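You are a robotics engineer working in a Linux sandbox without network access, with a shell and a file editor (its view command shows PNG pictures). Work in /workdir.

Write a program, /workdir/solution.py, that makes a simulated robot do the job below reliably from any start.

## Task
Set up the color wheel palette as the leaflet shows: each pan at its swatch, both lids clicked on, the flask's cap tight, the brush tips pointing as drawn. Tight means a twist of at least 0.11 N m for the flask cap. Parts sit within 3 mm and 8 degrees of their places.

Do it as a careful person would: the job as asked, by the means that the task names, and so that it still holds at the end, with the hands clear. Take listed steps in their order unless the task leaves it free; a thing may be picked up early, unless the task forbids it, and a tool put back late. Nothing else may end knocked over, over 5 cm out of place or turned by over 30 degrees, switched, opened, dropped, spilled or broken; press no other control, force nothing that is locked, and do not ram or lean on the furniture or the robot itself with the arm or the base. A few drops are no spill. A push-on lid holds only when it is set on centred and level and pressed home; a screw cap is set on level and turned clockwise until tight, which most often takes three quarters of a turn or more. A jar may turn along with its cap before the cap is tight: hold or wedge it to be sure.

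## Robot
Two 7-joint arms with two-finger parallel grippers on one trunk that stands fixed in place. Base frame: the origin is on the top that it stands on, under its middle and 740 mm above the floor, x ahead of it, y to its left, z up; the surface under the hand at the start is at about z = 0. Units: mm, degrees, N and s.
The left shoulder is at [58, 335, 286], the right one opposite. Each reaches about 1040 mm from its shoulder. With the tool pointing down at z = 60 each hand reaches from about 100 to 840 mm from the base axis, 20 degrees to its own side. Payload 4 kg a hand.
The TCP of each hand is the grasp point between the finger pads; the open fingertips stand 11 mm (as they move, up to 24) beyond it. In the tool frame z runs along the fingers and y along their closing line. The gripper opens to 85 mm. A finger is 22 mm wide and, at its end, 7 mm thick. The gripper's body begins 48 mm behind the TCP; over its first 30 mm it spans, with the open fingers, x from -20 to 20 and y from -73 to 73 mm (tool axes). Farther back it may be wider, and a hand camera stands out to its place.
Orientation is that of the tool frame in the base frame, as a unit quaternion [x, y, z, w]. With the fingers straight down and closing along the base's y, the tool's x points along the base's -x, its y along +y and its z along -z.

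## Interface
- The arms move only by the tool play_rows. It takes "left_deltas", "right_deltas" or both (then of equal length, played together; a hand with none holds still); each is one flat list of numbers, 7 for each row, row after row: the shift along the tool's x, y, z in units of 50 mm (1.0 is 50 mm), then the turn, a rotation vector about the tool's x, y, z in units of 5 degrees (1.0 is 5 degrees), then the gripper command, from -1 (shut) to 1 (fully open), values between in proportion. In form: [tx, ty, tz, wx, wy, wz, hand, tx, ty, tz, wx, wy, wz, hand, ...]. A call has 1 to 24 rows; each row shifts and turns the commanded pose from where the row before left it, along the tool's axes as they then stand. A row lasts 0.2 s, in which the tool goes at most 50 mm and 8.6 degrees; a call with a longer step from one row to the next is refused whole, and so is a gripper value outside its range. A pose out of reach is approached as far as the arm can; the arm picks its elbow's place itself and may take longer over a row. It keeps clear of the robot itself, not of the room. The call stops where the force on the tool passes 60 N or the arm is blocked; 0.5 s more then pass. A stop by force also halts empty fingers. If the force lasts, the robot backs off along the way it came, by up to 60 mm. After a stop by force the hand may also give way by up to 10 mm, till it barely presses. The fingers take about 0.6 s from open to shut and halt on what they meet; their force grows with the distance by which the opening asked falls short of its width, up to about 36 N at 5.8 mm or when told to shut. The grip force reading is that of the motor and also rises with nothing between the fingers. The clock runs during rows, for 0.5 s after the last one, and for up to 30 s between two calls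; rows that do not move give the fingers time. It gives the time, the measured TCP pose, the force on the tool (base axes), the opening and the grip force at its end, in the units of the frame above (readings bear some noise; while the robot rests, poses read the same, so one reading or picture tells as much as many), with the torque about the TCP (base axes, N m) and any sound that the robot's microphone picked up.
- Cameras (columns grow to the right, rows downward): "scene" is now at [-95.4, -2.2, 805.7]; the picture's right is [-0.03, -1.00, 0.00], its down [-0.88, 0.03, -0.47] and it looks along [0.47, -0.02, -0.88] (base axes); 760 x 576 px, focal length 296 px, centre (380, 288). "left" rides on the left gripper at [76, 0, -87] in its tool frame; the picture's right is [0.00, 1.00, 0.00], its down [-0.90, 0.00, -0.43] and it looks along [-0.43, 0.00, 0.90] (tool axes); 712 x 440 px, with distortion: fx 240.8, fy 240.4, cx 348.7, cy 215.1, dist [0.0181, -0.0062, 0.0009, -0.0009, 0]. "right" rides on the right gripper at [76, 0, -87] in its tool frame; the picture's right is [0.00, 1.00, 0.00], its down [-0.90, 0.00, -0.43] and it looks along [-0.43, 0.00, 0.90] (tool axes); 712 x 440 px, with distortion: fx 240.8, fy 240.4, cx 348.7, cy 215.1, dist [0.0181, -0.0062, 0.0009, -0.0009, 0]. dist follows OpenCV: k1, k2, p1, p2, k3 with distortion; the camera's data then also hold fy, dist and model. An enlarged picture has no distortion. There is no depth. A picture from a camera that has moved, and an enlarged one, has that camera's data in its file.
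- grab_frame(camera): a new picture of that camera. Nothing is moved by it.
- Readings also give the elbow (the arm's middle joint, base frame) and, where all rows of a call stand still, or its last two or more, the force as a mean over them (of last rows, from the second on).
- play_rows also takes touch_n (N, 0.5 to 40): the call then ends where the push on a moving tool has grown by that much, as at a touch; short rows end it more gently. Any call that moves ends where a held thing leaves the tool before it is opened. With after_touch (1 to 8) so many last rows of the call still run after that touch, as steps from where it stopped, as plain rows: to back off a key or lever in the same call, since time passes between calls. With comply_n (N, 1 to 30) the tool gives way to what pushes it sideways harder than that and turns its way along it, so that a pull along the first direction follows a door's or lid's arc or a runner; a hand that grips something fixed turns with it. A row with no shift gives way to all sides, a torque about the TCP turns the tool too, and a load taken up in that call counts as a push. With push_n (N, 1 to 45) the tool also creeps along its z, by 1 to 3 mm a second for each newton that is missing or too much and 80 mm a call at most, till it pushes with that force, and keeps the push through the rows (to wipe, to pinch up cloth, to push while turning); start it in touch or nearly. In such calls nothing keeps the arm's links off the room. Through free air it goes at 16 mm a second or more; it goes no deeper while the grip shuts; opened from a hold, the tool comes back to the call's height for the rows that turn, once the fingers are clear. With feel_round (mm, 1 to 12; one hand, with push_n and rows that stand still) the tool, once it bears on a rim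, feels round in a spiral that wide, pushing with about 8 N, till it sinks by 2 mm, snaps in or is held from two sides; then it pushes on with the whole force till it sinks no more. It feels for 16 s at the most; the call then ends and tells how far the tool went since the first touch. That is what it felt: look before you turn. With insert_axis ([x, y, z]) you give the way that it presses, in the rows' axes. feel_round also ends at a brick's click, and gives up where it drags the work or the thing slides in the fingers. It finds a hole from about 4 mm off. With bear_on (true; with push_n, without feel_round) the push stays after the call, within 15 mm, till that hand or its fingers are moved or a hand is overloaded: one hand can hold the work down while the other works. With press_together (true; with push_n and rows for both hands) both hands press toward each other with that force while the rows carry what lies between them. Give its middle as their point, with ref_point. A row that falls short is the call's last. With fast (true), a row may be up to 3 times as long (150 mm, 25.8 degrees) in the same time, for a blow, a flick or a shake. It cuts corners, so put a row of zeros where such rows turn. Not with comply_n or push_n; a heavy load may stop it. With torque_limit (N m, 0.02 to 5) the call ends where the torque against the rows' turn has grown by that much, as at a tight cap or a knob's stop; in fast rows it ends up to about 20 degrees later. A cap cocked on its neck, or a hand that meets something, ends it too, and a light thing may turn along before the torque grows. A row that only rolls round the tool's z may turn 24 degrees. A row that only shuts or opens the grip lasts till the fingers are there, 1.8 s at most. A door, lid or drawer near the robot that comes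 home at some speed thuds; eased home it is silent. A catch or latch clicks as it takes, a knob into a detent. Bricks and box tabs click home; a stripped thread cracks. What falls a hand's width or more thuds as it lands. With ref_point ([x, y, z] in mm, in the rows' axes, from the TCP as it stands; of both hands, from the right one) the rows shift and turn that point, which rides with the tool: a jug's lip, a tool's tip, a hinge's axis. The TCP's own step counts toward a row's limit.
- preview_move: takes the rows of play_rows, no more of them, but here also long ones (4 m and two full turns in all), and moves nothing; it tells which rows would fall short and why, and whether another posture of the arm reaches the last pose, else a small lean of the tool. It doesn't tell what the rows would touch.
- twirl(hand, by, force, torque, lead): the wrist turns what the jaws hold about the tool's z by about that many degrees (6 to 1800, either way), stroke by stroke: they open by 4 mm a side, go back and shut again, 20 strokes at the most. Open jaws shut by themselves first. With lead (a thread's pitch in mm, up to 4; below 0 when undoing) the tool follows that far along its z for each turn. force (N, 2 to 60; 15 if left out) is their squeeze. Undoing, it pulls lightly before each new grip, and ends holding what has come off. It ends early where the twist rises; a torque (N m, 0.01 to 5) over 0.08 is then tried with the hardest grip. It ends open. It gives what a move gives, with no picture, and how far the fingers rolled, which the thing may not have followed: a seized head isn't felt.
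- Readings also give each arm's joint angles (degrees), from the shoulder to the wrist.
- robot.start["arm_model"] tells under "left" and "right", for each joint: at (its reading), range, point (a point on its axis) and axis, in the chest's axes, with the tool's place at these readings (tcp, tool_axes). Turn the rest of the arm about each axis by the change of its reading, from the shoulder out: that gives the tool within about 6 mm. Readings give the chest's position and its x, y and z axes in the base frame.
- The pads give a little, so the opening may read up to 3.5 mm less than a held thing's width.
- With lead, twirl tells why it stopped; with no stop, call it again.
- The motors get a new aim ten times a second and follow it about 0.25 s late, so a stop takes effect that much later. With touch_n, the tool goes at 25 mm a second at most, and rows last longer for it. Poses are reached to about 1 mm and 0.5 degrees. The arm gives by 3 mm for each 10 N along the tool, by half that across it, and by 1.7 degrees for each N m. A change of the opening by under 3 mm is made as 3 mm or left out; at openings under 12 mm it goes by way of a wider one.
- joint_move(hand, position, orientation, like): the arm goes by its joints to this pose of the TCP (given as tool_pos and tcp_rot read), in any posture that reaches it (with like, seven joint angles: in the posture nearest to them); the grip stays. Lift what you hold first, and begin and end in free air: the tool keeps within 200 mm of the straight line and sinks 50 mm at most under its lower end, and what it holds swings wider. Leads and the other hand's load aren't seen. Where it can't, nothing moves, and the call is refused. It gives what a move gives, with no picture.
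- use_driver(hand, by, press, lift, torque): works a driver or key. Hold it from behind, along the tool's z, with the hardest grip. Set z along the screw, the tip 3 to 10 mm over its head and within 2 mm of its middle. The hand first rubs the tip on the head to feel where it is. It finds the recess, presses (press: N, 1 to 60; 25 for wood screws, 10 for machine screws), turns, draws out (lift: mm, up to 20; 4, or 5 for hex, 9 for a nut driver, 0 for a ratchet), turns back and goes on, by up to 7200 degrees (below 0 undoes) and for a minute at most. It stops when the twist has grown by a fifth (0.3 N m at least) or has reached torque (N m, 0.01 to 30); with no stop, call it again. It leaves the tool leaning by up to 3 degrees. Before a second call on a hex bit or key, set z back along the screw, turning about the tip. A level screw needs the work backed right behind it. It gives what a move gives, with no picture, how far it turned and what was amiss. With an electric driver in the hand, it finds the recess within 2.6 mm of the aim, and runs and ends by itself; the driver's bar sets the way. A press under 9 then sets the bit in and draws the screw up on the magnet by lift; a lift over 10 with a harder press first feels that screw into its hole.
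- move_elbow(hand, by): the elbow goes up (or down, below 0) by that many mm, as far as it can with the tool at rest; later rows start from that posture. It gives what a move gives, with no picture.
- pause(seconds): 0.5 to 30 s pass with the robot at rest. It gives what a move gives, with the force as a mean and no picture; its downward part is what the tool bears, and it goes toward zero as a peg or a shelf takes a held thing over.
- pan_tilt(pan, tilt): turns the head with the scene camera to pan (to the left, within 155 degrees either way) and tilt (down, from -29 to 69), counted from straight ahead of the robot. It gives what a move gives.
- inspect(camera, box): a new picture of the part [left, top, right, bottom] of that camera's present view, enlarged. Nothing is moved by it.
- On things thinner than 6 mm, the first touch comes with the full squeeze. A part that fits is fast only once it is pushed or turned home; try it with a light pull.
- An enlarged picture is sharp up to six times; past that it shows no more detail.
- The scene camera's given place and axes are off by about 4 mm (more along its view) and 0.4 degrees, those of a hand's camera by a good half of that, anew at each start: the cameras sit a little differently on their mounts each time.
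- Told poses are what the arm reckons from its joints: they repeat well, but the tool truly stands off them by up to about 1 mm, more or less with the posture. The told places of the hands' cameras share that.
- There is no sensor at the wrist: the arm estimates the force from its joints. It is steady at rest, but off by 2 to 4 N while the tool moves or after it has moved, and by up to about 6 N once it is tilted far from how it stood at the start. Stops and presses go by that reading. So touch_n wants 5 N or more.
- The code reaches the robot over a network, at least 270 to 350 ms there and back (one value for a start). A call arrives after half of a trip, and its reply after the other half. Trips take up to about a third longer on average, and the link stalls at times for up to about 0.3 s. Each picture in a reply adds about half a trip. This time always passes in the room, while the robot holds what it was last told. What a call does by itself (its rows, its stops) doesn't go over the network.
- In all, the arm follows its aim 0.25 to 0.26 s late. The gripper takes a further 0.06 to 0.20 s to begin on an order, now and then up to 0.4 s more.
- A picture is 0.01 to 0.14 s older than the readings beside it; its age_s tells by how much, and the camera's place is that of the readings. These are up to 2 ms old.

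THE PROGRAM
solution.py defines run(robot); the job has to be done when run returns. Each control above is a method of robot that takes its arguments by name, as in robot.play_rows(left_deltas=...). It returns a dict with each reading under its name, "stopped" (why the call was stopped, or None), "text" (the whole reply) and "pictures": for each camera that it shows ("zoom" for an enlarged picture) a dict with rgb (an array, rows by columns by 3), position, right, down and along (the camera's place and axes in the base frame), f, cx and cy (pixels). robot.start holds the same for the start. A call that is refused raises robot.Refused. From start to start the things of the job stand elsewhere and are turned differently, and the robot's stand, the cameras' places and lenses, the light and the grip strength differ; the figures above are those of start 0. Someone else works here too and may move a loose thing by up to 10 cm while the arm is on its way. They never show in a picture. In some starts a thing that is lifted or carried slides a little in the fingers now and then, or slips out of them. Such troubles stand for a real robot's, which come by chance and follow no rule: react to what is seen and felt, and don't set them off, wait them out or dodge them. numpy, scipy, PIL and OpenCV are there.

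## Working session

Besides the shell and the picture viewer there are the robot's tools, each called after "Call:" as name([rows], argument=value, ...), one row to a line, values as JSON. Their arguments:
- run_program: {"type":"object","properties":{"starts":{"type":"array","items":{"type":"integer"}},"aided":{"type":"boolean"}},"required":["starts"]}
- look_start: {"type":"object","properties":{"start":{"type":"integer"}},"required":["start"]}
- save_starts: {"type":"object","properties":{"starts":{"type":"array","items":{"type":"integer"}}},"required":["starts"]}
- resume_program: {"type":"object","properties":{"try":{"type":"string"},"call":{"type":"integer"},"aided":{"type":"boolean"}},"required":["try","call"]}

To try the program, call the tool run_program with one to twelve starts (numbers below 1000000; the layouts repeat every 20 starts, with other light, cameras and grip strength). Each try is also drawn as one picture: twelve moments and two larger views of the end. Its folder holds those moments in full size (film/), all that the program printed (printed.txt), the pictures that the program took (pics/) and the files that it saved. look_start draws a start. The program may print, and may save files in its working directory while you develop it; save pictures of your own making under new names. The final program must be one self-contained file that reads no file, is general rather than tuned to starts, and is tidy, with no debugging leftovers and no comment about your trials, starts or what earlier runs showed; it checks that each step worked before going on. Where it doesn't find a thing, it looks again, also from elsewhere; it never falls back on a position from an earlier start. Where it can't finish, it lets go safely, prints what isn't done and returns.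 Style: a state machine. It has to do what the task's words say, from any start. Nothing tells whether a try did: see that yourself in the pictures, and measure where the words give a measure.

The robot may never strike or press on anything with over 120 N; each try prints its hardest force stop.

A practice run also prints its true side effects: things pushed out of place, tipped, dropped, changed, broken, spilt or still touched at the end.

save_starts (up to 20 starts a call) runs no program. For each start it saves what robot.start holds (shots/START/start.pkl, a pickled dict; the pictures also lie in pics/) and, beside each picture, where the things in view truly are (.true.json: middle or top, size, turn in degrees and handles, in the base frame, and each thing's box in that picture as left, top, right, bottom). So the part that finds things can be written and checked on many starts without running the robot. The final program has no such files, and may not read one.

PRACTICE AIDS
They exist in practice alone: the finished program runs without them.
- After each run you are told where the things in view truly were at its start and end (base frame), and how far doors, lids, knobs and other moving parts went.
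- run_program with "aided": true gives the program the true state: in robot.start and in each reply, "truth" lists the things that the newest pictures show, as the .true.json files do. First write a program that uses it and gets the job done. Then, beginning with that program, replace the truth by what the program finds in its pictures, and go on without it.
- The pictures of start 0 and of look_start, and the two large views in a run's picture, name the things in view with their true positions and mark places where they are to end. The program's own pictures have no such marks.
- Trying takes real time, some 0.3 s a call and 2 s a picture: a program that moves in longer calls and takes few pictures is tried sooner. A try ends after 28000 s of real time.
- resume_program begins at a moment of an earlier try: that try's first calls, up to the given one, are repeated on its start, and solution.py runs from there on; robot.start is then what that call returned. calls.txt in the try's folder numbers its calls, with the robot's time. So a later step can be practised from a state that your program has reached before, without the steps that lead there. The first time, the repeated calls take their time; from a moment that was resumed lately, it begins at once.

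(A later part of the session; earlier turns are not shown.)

View /workdir/v/scenes0.png

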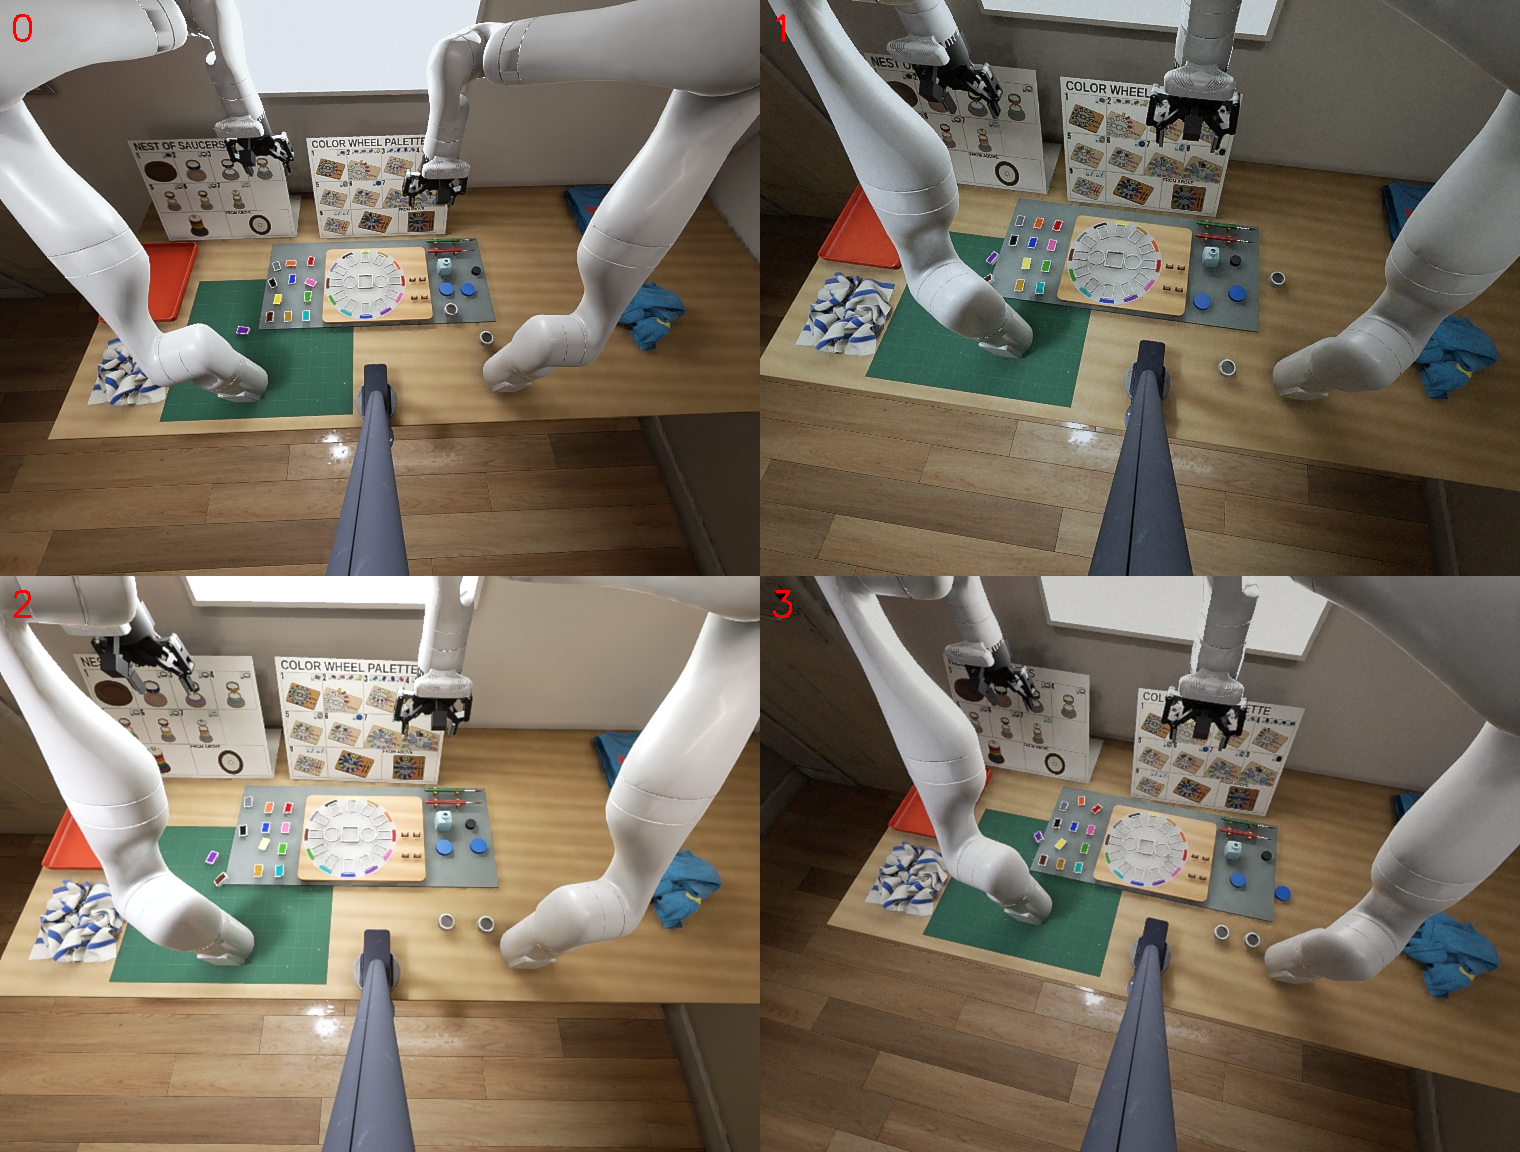

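View /workdir/v/scenes1.png

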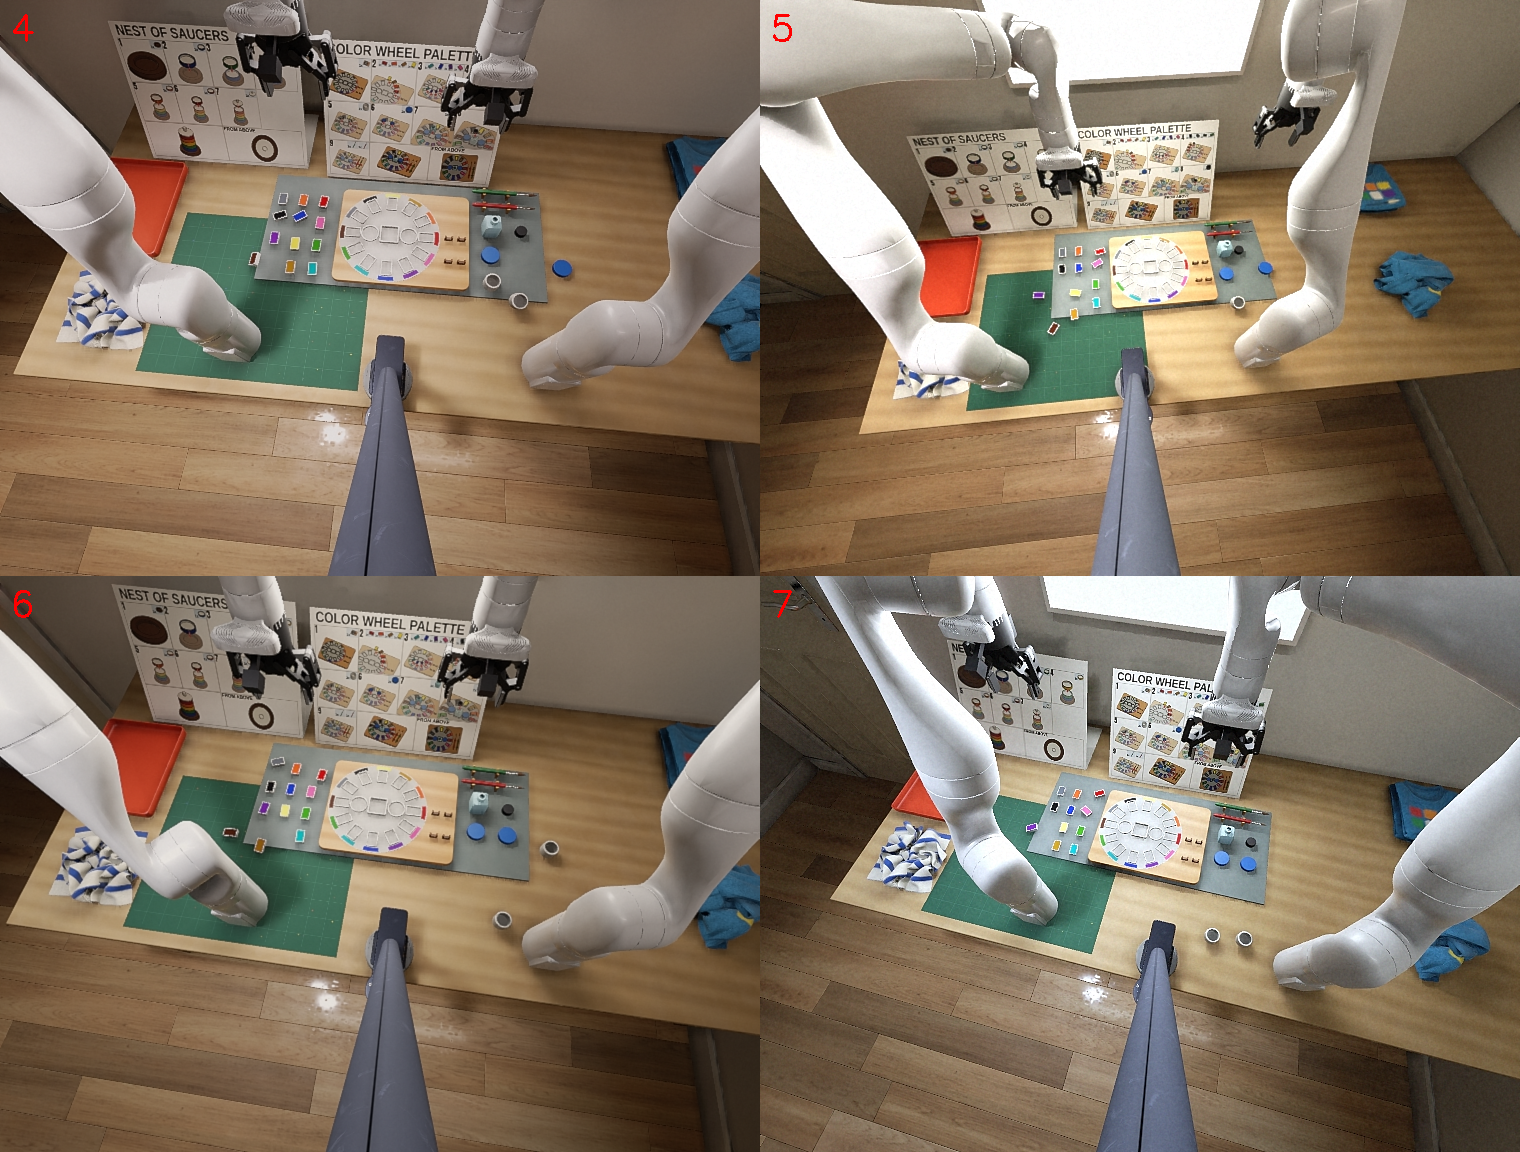

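View /workdir/v/scenes2.png

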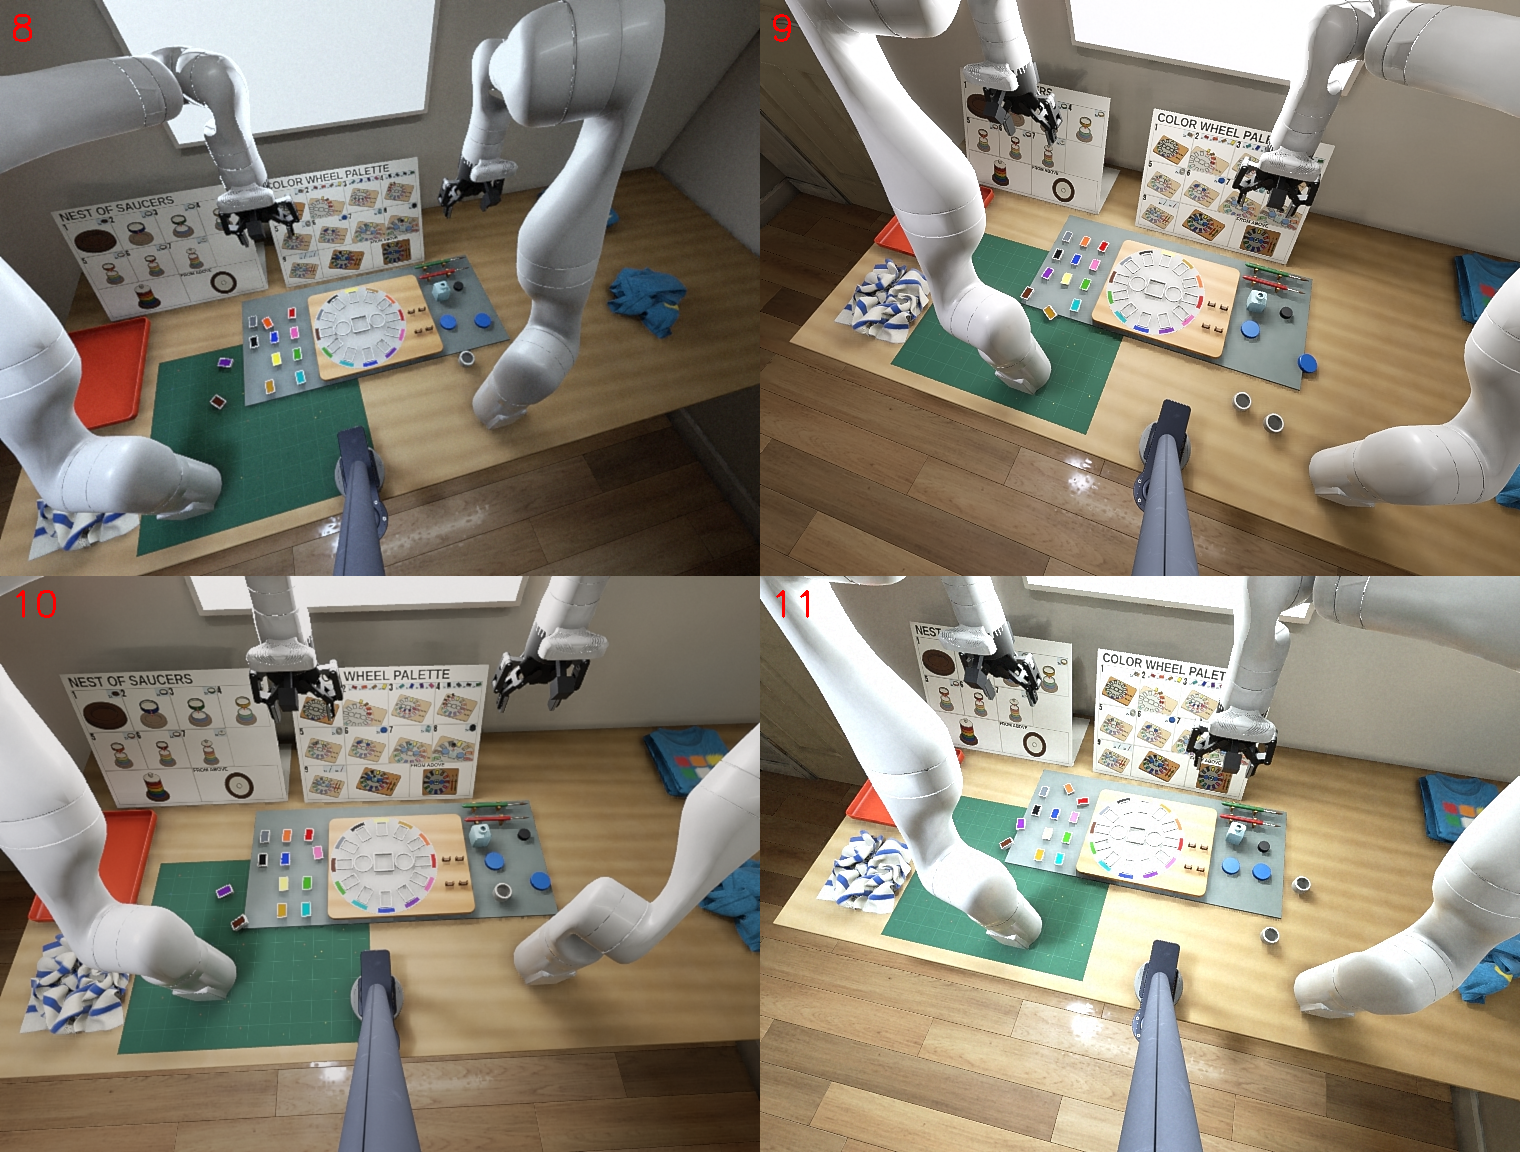

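View /workdir/v/scenes3.png

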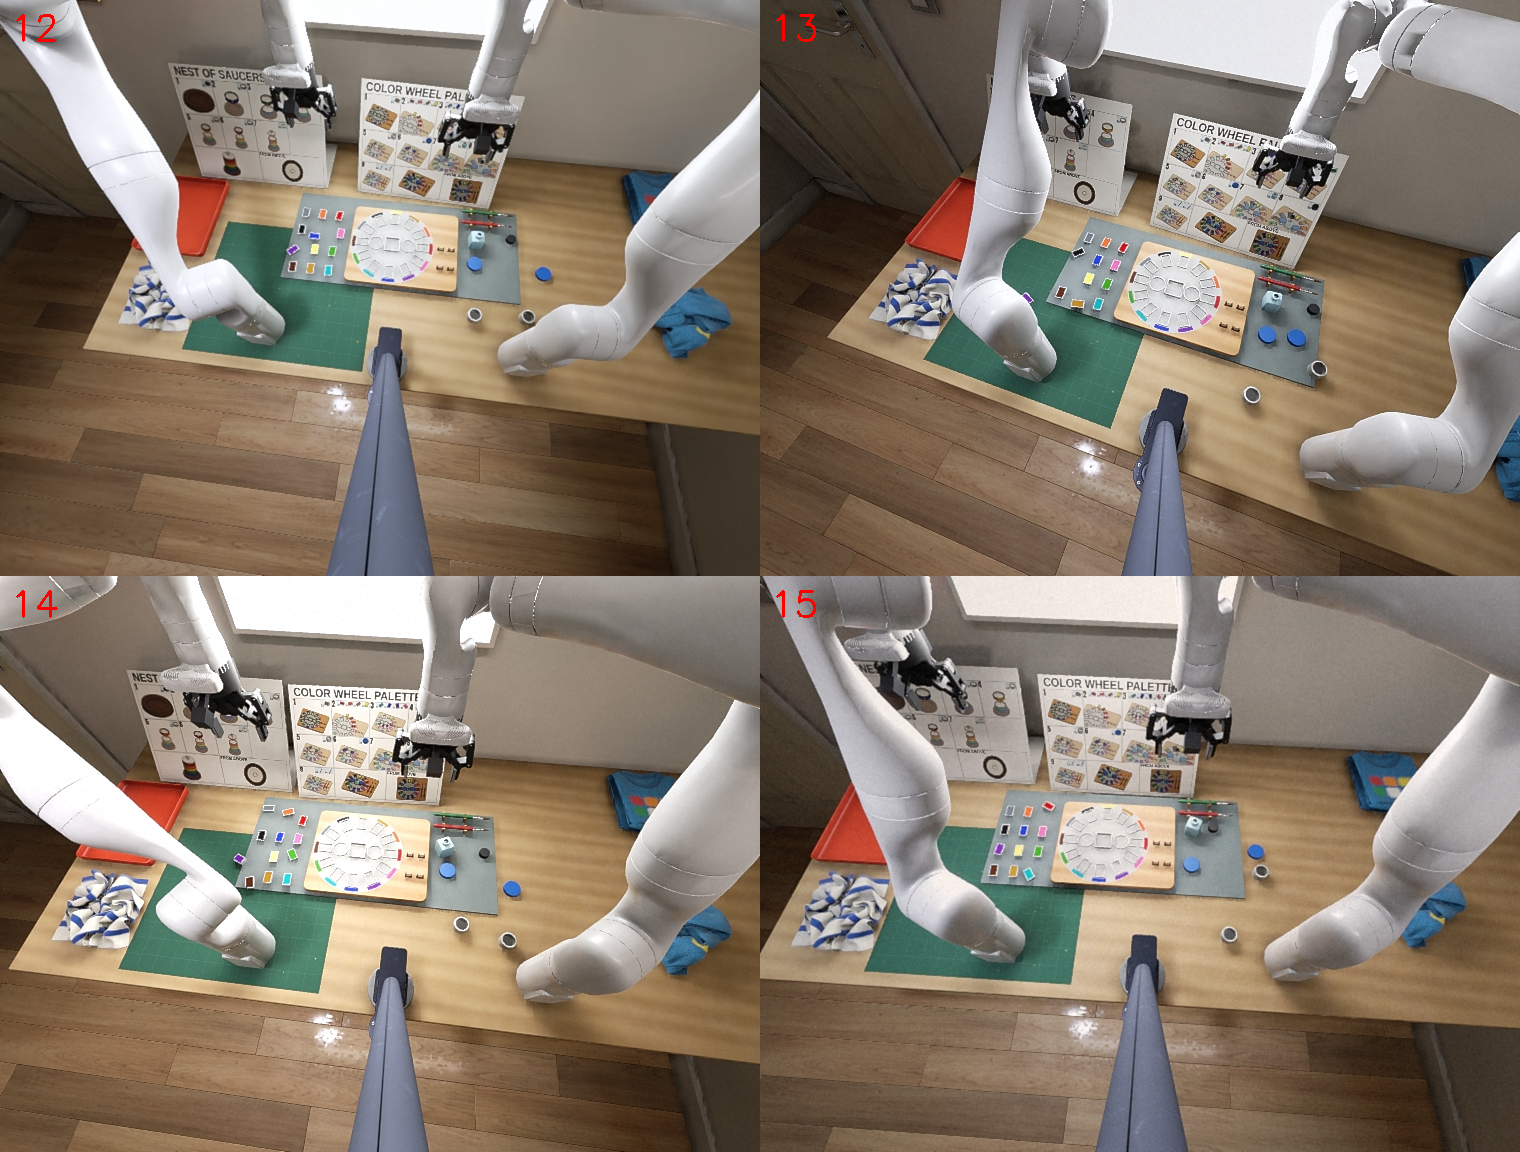

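View /workdir/v/scenes4.png

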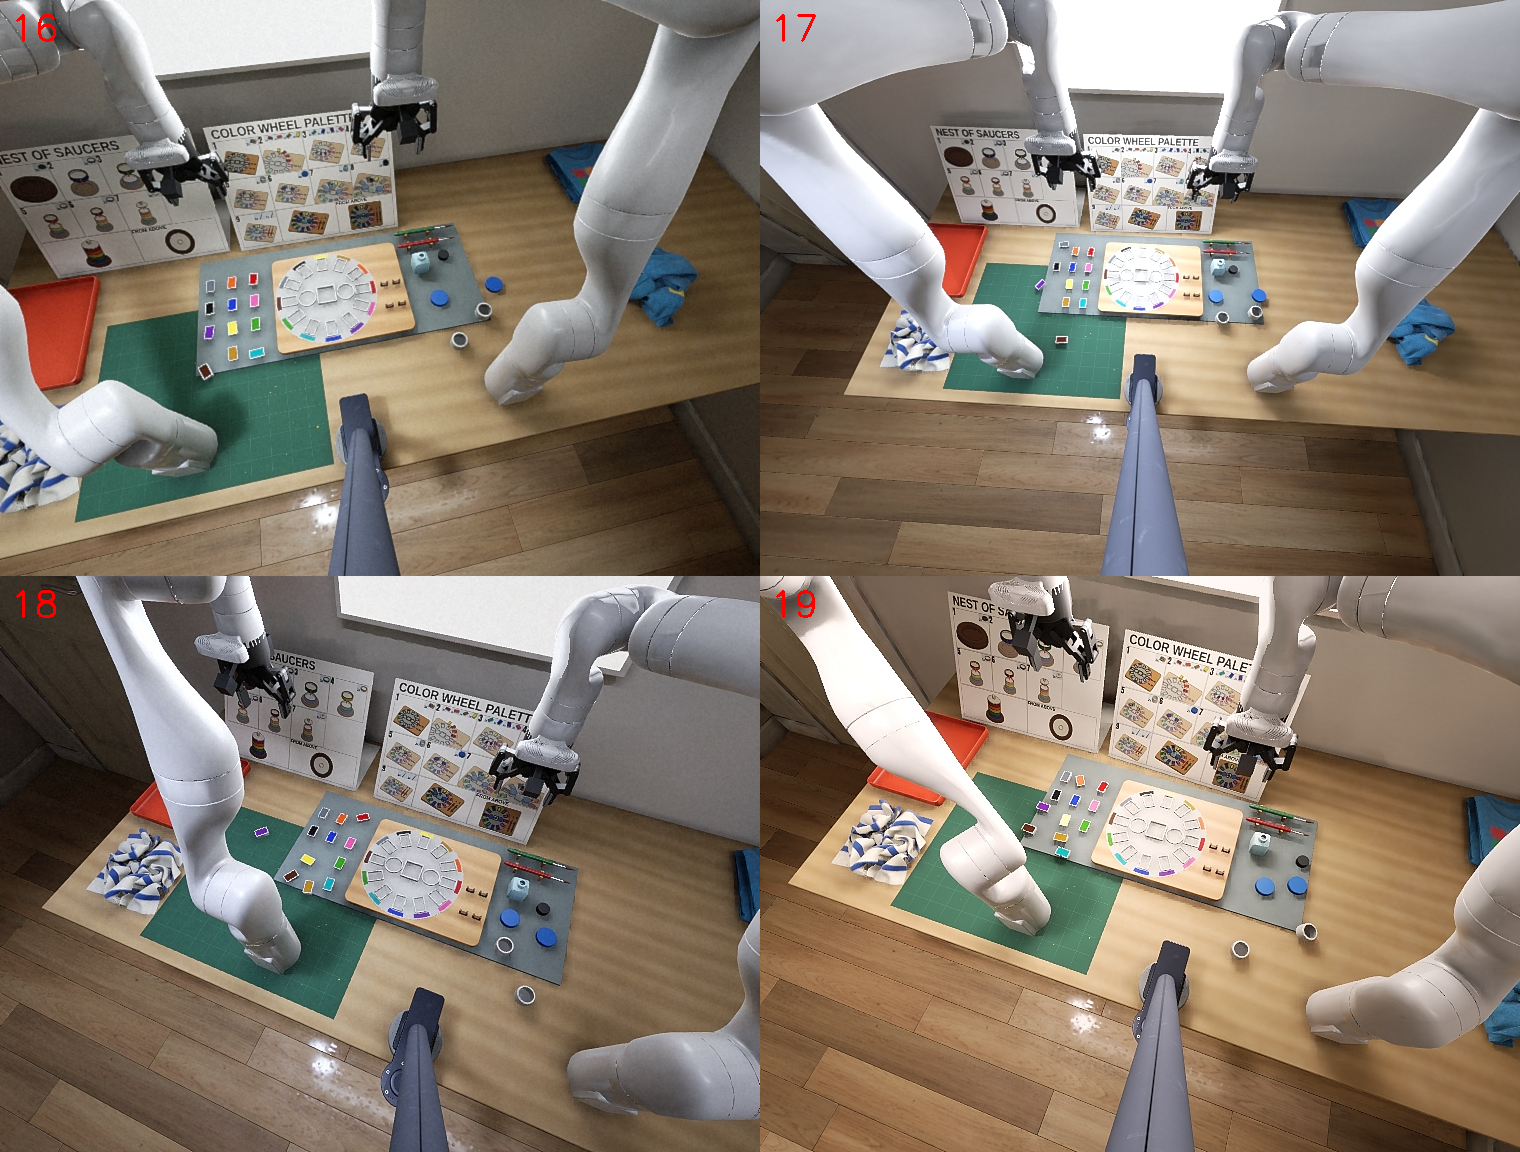

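```bash
cd /workdir; cat > lib0.py <<'EOF'
import numpy as np, time, pickle
from scipy.spatial.transform import Rotation as Rot

def down(yaw=0.0, lean=0.0):
    return Rot.from_euler('z', yaw, degrees=True) * Rot.from_quat([0,1,0,0]) * Rot.from_euler('y', lean, degrees=True)

class Bot:
    def __init__(s, robot):
        s.r=robot; s.last=robot.start; s.grip={'left':1.0,'right':1.0}
    def pose(s,h):
        return np.array(s.last[h+'_tool_pos'],float), Rot.from_quat(s.last[h+'_tcp_rot'])
    def rows(s,h,way,step=45.,turn=8.):
        p,R=s.pose(h); out=[]
        for q,Q in way:
            q=np.array(q,float)
            rv=(R.inv()*Q).as_rotvec()
            n=max(1,int(np.ceil(max(np.linalg.norm(q-p)/step,np.degrees(np.linalg.norm(rv))/turn))))
            d=(q-p)/n
            for i in range(n):
                out.append(list(R.inv().apply(d)/50)+list(np.degrees(rv)/n/5)+[s.grip[h]])
                R=R*Rot.from_rotvec(rv/n)
            p=q
        return out
    def play(s,h,rows,**k):
        for i in range(0,len(rows),24):
            t=time.time()
            s.last=s.r.play_rows(**{h+'_deltas':[float(x) for r in rows[i:i+24] for x in r]},**k)
            print('play',h,len(rows[i:i+24]),s.last['stopped'],s.last[h+'_tool_pos'],s.last[h+'_tcp_rot'],s.last[h+'_contact_force'],s.last[h+'_width'],list(s.last.get('pictures',{})),round(time.time()-t,1),s.last['clock'])
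            if s.last['stopped']: break
        return s.last
    def go(s,h,p,R,step=45.,**k):
        return s.play(h,s.rows(h,[(p,R)],step),**k)
EOF
cat > mk.sh <<'EOF'
#!/bin/bash
cat lib0.py "$1" > solution.py
EOF
chmod +x mk.sh
cat > e1.py <<'EOF'
def run(robot):
    b=Bot(robot)
    print([m for m in dir(robot) if not m.startswith('_')])
    r=b.go('left',[380,330,285],down())
    print(r['text']); print(r.keys())
    for t in r.get('truth',[]): print(t)
    b.go('right',[380,-330,285],down())
    r=robot.grab_frame(camera='scene'); print(r['text']); print(r.keys())
    for box in ([300,130,450,243],[300,130,380,190],[375,130,455,190],[300,185,380,245],[375,185,455,245],[315,235,445,333],[420,230,520,355],[225,240,335,345]):
        t=time.time()
        r=robot.inspect(camera='scene',box=box)
        z=r['pictures']['zoom']; print(r['text'],z['rgb'].shape,{k:v for k,v in z.items() if k!='rgb'},time.time()-t)
    for t in r.get('truth',[]): print(t)
    # leaflet from the right hand camera
    b.go('right',[450,-30,230],down(0,-45))
    r=robot.inspect(camera='right',box=[180,0,530,220]);z=r['pictures']['zoom']; print(r['text'],z['rgb'].shape,{k:v for k,v in z.items() if k!='rgb'})
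    b.go('right',[330,0,180],down(0,25.5))
    r=robot.inspect(camera='right',box=[180,20,530,260])
    for t in r.get('truth',[]): print(t)
EOF
./mk.sh e1.py
```

```text
(no output)
```

Call:
run_program(starts=[0], aided=true)

```text
start 0: the program ran to its end; ended at 15 s after 15 calls; force stops 0; side effects: none; picture: runs/002_start0/film.png
truly, at the start (base frame, mm): lemon whole pan middle [296.0, 283.0, 12.0], turned 175.0 degrees; ochre whole pan middle [240.0, 247.0, 12.0], turned 3.0 degrees; orange whole pan middle [420.0, 257.0, 12.0], turned 91.0 degrees; scarlet whole pan middle [426.0, 195.0, 12.0], turned -6.0 degrees; rose whole pan middle [349.0, 190.0, 12.0], turned -116.0 degrees; violet whole pan middle [204.0, 371.0, 6.0], turned -98.0 degrees; ultramarine whole pan middle [364.0, 247.0, 12.0], turned 0.0 degrees; turquoise whole pan middle [240.0, 195.0, 12.0], turned 5.0 degrees; sap green whole pan middle [302.0, 195.0, 12.0], turned 0.0 degrees; umber whole pan middle [240.0, 299.0, 12.0], turned 4.0 degrees; gray whole pan middle [412.0, 301.0, 12.0], turned -159.0 degrees; black whole pan middle [351.0, 305.0, 12.0], turned -153.0 degrees; dipper cup middle [240.0, -220.0, 18.0], turned -90.0 degrees; dipper cup middle [155.0, -306.0, 12.0], turned 20.0 degrees; square water flask middle [383.0, -220.0, 33.0], turned -87.0 degrees; red travel brush middle [445.0, -253.0, 23.0], turned -160.0 degrees
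truly, at the end (base frame, mm): lemon whole pan middle [296.0, 283.0, 12.0], turned 175.0 degrees; ochre whole pan middle [240.0, 247.0, 12.0], turned 3.0 degrees; orange whole pan middle [420.0, 257.0, 12.0], turned 91.0 degrees; scarlet whole pan middle [426.0, 195.0, 12.0], turned -6.0 degrees; rose whole pan middle [349.0, 190.0, 12.0], turned -116.0 degrees; violet whole pan middle [204.0, 371.0, 6.0], turned -98.0 degrees; ultramarine whole pan middle [364.0, 247.0, 12.0], turned 0.0 degrees; turquoise whole pan middle [240.0, 195.0, 12.0], turned 5.0 degrees; sap green whole pan middle [302.0, 195.0, 12.0], turned 0.0 degrees; umber whole pan middle [240.0, 299.0, 12.0], turned 4.0 degrees; gray whole pan middle [412.0, 301.0, 12.0], turned -159.0 degrees; black whole pan middle [351.0, 305.0, 12.0], turned -153.0 degrees; dipper cup middle [240.0, -220.0, 18.0], turned -90.0 degrees; dipper cup middle [155.0, -306.0, 12.0], turned 20.0 degrees; square water flask middle [383.0, -220.0, 33.0], turned -87.0 degrees; red travel brush middle [445.0, -253.0, 23.0], turned -160.0 degrees
n': array([ 3.391e-01, -7.000e-04,  9.407e-01]), 'along': array([ 0.9407,  0.0022, -0.3391]), 'f': 487.4, 'cx': 342.8, 'cy': 432.6, 'age_s': 0.096}
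play right 9 None [330.2, 0.0, 181.0] [0.001, 0.976, -0.001, -0.219] [-2.0, -1.2, -1.0] 85.2 [] 1.0 14.7
{'name': 'lemon whole pan', 'centre': [296.0, 283.0, 12.0], 'size': [32.0, 20.0, 11.0], 'yaw': 175.0, 'tilt': 0, 'foot_top_z': [6.0, 17.0]}
{'name': 'ochre whole pan', 'centre': [240.0, 247.0, 12.0], 'size': [32.0, 20.0, 11.0], 'yaw': 3.0, 'tilt': 0, 'foot_top_z': [6.0, 17.0]}
{'name': 'orange whole pan', 'centre': [420.0, 257.0, 12.0], 'size': [32.0, 20.0, 11.0], 'yaw': 91.0, 'tilt': 0, 'foot_top_z': [6.0, 17.0]}
{'name': 'scarlet whole pan', 'centre': [426.0, 195.0, 12.0], 'size': [32.0, 20.0, 11.0], 'yaw': -6.0, 'tilt': 0, 'foot_top_z': [6.0, 17.0]}
{'name': 'rose whole pan', 'centre': [349.0, 190.0, 12.0], 'size': [32.0, 20.0, 11.0], 'yaw': -116.0, 'tilt': 0, 'foot_top_z': [6.0, 17.0]}
{'name': 'violet whole pan', 'centre': [204.0, 371.0, 6.0], 'size': [32.0, 20.0, 11.0], 'yaw': -98.0, 'tilt': 0, 'foot_top_z': [0.0, 11.0]}
{'name': 'ultramarine whole pan', 'centre': [364.0, 247.0, 12.0], 'size': [32.0, 20.0, 11.0], 'yaw': 0.0, 'tilt': 0, 'foot_top_z': [6.0, 17.0]}
{'name': 'turquoise whole pan', 'centre': [240.0, 195.0, 12.0], 'size': [32.0, 20.0, 11.0], 'yaw': 5.0, 'tilt': 0, 'foot_top_z': [6.0, 17.0]}
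{'name': 'sap green whole pan', 'centre': [302.0, 195.0, 12.0], 'size': [32.0, 20.0, 11.0], 'yaw': 0.0, 'tilt': 0, 'foot_top_z': [6.0, 17.0]}
{'name': 'umber whole pan', 'centre': [240.0, 299.0, 12.0], 'size': [32.0, 20.0, 11.0], 'yaw': 4.0, 'tilt': 0, 'foot_top_z': [6.0, 17.0]}
{'name': 'gray whole pan', 'centre': [412.0, 301.0, 12.0], 'size': [32.0, 20.0, 11.0], 'yaw': -159.0, 'tilt': 0, 'foot_top_z': [6.0, 17.0]}
{'name': 'black whole pan', 'centre': [351.0, 305.0, 12.0], 'size': [32.0, 20.0, 11.0], 'yaw': -153.0, 'tilt': 0, 'foot_top_z': [6.0, 17.0]}
{'name': 'dipper cup', 'centre': [240.0, -220.0, 18.0], 'size': [36.0, 36.0, 24.0], 'yaw': -90.0, 'tilt': 0, 'foot_top_z': [6.0, 30.0]}
{'name': 'dipper cup', 'centre': [155.0, -306.0, 12.0], 'size': [36.0, 36.0, 24.0], 'yaw': 20.0, 'tilt': 0, 'foot_top_z': [0.0, 24.0]}
{'name': 'square water flask', 'centre': [383.0, -220.0, 33.0], 'size': [38.0, 38.0, 53.0], 'yaw': -87.0, 'tilt': 0, 'foot_top_z': [6.0, 59.0]}
{'name': 'red travel brush', 'centre': [445.0, -253.0, 23.0], 'size': [10.0, 10.0, 157.0], 'yaw': -160.0, 'tilt': 90, 'foot_top_z': [18.0, 28.0]}
```

```bash
cd /workdir; ls -R runs/002_start0; cut -c1-420 runs/002_start0/printed.txt | grep -v "'name'"; cat runs/002_start0/calls.txt | cut -c1-200
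```

```text
runs/002_start0:
calls.txt
film
film.png
pics
printed.txt
solution.py

runs/002_start0/film:
00_0s.png
01_0s.png
02_4s.png
03_4s.png
04_4s.png
05_4s.png
06_11s.png
07_11s.png
08_11s.png
09_11s.png
10_15s.png
11_15s.png

runs/002_start0/pics:
000_left.json
000_left.png
000_right.json
000_right.png
000_scene.json
000_scene.png
003_scene.json
003_scene.png
004_zoom.json
004_zoom.png
005_zoom.json
005_zoom.png
006_zoom.json
006_zoom.png
007_zoom.json
007_zoom.png
008_zoom.json
008_zoom.png
009_zoom.json
009_zoom.png
010_zoom.json
010_zoom.png
011_zoom.json
011_zoom.png
014_zoom.json
014_zoom.png
016_zoom.json
016_zoom.png
['Refused', 'start']
play left 4 None [379.8, 329.3, 285.2] [-0.001, 1.0, -0.001, 0.003] [0.5, 1.2, 1.3] 85.2 [] 0.6 1.5
clock: 1.5
left_tool_pos: [379.8, 329.3, 285.2]
left_tcp_rot: [-0.001, 1.0, -0.001, 0.003]
left_contact_force: [0.5, 1.2, 1.3]
left_moment: [0.06, -0.05, 0.05]
left_width: 85.2
left_grasp_force: 0.1
left_joint angles: [-46.3, 6.9, -50.7, 106.2, 5.7, 69.2, 173.7]
left_elbow: [85.7, 368.2, 704.0]
right_tool_pos: [434.9, -150.4, 250.9]
right_tcp_rot: [0.0, 1.0, 0.001, 0.002]
right_contact_force: [0.6, 0.0, -0.2]
right_moment: [0.0, 0.08, 0.02]
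right_width: 85.2
right_grasp_force: 0.0
right_joint angles: [-2.3, 22.1, -38.7, 95.2, 14.8, 67.7, 140.1]
right_elbow: [214.1, -342.9, 677.1]
left joints allow a turn about the tool's z of: [0.0, -350.0]
chest position: [-0.1, 0.1, 285.9]
chest axes: [[1.0, 0.0, 0.0], [0.0, 1.0, 0.0], [0.0, 0.0, 1.0]]
head pan, tilt: [-1.9, 62.2]
dict_keys(['stopped', 'text', 'clock', 'left_tool_pos', 'left_tcp_rot', 'left_contact_force', 'left_moment', 'left_width', 'left_grasp_force', 'left_joint angles', 'left_elbow', 'right_tool_pos', 'right_tcp_rot', 'right_contact_force', 'right_moment', 'right_width', 'right_grasp_force', 'right_joint angles', 'right_elbow', "left joints allow a turn about the tool's z of", 'chest position', 'chest axes', 'head pan, ti
play right 5 None [378.9, -330.2, 286.1] [0.0, 1.0, 0.0, 0.002] [-2.3, -1.3, -0.5] 85.2 [] 0.7 3.5
taken
dict_keys(['stopped', 'text', 'taken', 'truth', 'pictures'])
5.07 times; it has an f, cx and cy of its own (576, 760, 3) {'position': array([-95.4,  -2.1, 805.7]), 'right': array([-0.0333, -0.9994,  0.    ]), 'down': array([-0.8843,  0.0295, -0.466 ]), 'along': array([ 0.4657, -0.0155, -0.8848]), 'f': 1500.6, 'cx': 405.3, 'cy': 802.3, 'age_s': 0.095} 0.5168097019195557
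9.50 times; it has an f, cx and cy of its own (576, 760, 3) {'position': array([-95.4,  -2.1, 805.7]), 'right': array([-0.0333, -0.9994,  0.    ]), 'down': array([-0.8843,  0.0295, -0.466 ]), 'along': array([ 0.4657, -0.0155, -0.8848]), 'f': 2813.6, 'cx': 760.0, 'cy': 1504.0, 'age_s': 0.087} 0.5071535110473633
9.50 times; it has an f, cx and cy of its own (576, 760, 3) {'position': array([-95.4,  -2.1, 805.7]), 'right': array([-0.0333, -0.9994,  0.    ]), 'down': array([-0.8843,  0.0295, -0.466 ]), 'along': array([ 0.4657, -0.0155, -0.8848]), 'f': 2813.6, 'cx': 47.5, 'cy': 1504.0, 'age_s': 0.096} 0.4575486183166504
9.50 times; it has an f, cx and cy of its own (576, 760, 3) {'position': array([-95.4,  -2.1, 805.7]), 'right': array([-0.0333, -0.9994,  0.    ]), 'down': array([-0.8843,  0.0295, -0.466 ]), 'along': array([ 0.4657, -0.0155, -0.8848]), 'f': 2813.6, 'cx': 760.0, 'cy': 981.5, 'age_s': 0.082} 0.4965231418609619
9.50 times; it has an f, cx and cy of its own (576, 760, 3) {'position': array([-95.4,  -2.1, 805.7]), 'right': array([-0.0333, -0.9994,  0.    ]), 'down': array([-0.8843,  0.0295, -0.466 ]), 'along': array([ 0.4657, -0.0155, -0.8848]), 'f': 2813.6, 'cx': 47.5, 'cy': 981.5, 'age_s': 0.071} 0.5146260261535645
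5.85 times; it has an f, cx and cy of its own (576, 760, 3) {'position': array([-95.4,  -2.1, 805.7]), 'right': array([-0.0333, -0.9994,  0.    ]), 'down': array([-0.8843,  0.0295, -0.466 ]), 'along': array([ 0.4657, -0.0155, -0.8848]), 'f': 1731.5, 'cx': 380.0, 'cy': 311.4, 'age_s': 0.09} 0.5572507381439209
4.61 times; it has an f, cx and cy of its own (576, 760, 3) {'position': array([-95.4,  -2.1, 805.7]), 'right': array([-0.0333, -0.9994,  0.    ]), 'down': array([-0.8843,  0.0295, -0.466 ]), 'along': array([ 0.4657, -0.0155, -0.8848]), 'f': 1364.8, 'cx': -34.7, 'cy': 267.3, 'age_s': 0.085} 0.5079696178436279
5.49 times; it has an f, cx and cy of its own (576, 760, 3) {'position': array([-95.4,  -2.1, 805.7]), 'right': array([-0.0333, -0.9994,  0.    ]), 'down': array([-0.8843,  0.0295, -0.466 ]), 'along': array([ 0.4657, -0.0155, -0.8848]), 'f': 1624.7, 'cx': 928.6, 'cy': 263.3, 'age_s': 0.075} 0.5148298740386963
play right 7 None [450.2, -29.6, 228.2] [-0.001, 0.925, 0.0, 0.38] [-1.2, -2.3, 0.0] 85.2 [] 1.1 11.4
2.02 times; it has an f, cx and cy of its own (443, 712, 3) {'position': array([336. , -29.7, 236.6]), 'right': array([-0.0019,  1.    ,  0.0014]), 'down': array([ 3.391e-01, -7.000e-04,  9.407e-01]), 'along': array([ 0.9407,  0.0022, -0.3391]), 'f': 487.4, 'cx': 342.8, 'cy': 432.6, 'age_s': 0.096}
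play right 9 None [330.2, 0.0, 181.0] [0.001, 0.976, -0.001, -0.219] [-2.0, -1.2, -1.0] 85.2 [] 1.0 14.7
1 1.5 s play_rows
2 3.5 s play_rows
3 4.0 s grab_frame
4 4.5 s inspect
5 5.0 s inspect
6 5.4 s inspect
7 5.8 s inspect
8 6.4 s inspect
9 6.8 s inspect
10 7.3 s inspect
11 7.8 s inspect
12 11.4 s play_rows
13 11.8 s inspect
14 14.7 s play_rows
15 15.0 s inspect
```

View /workdir/runs/002_start0/film.png

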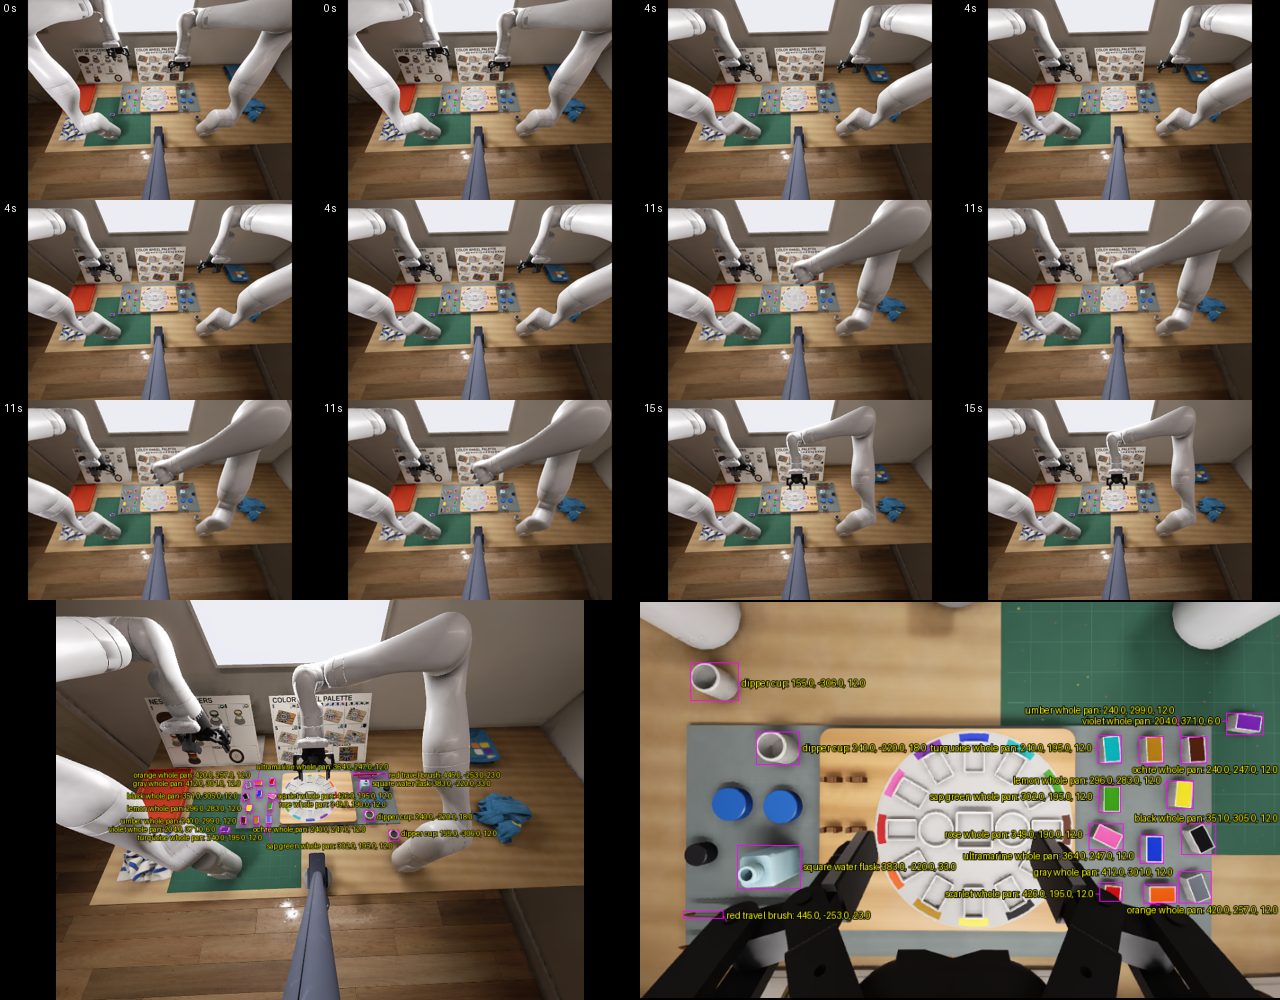

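```bash
cd /workdir; cat > tile.py <<'EOF'
import sys,cv2,numpy as np
# tile.py out cols scale files...
out,cols,sc=sys.argv[1],int(sys.argv[2]),float(sys.argv[3])
ims=[]
for f in sys.argv[4:]:
    im=cv2.imread(f); im=cv2.resize(im,None,fx=sc,fy=sc,interpolation=cv2.INTER_AREA if sc<1 else cv2.INTER_CUBIC)
    cv2.putText(im,f.split('/')[-1][:-4],(4,14),0,0.5,(0,0,255),1); ims.append(im)
H=max(i.shape[0] for i in ims);W=max(i.shape[1] for i in ims)
rows=-(-len(ims)//cols)
o=np.zeros((rows*H,cols*W,3),np.uint8)
for k,i in enumerate(ims): o[k//cols*H:k//cols*H+i.shape[0],k%cols*W:k%cols*W+i.shape[1]]=i
cv2.imwrite(out,o)
EOF
P=runs/002_start0/pics; python3 tile.py v/a.png 2 1 $P/00[5678]_zoom.png; python3 tile.py v/b.png 2 1 $P/009_zoom.png $P/01[016]_zoom.png
```

```text
(no output)
```

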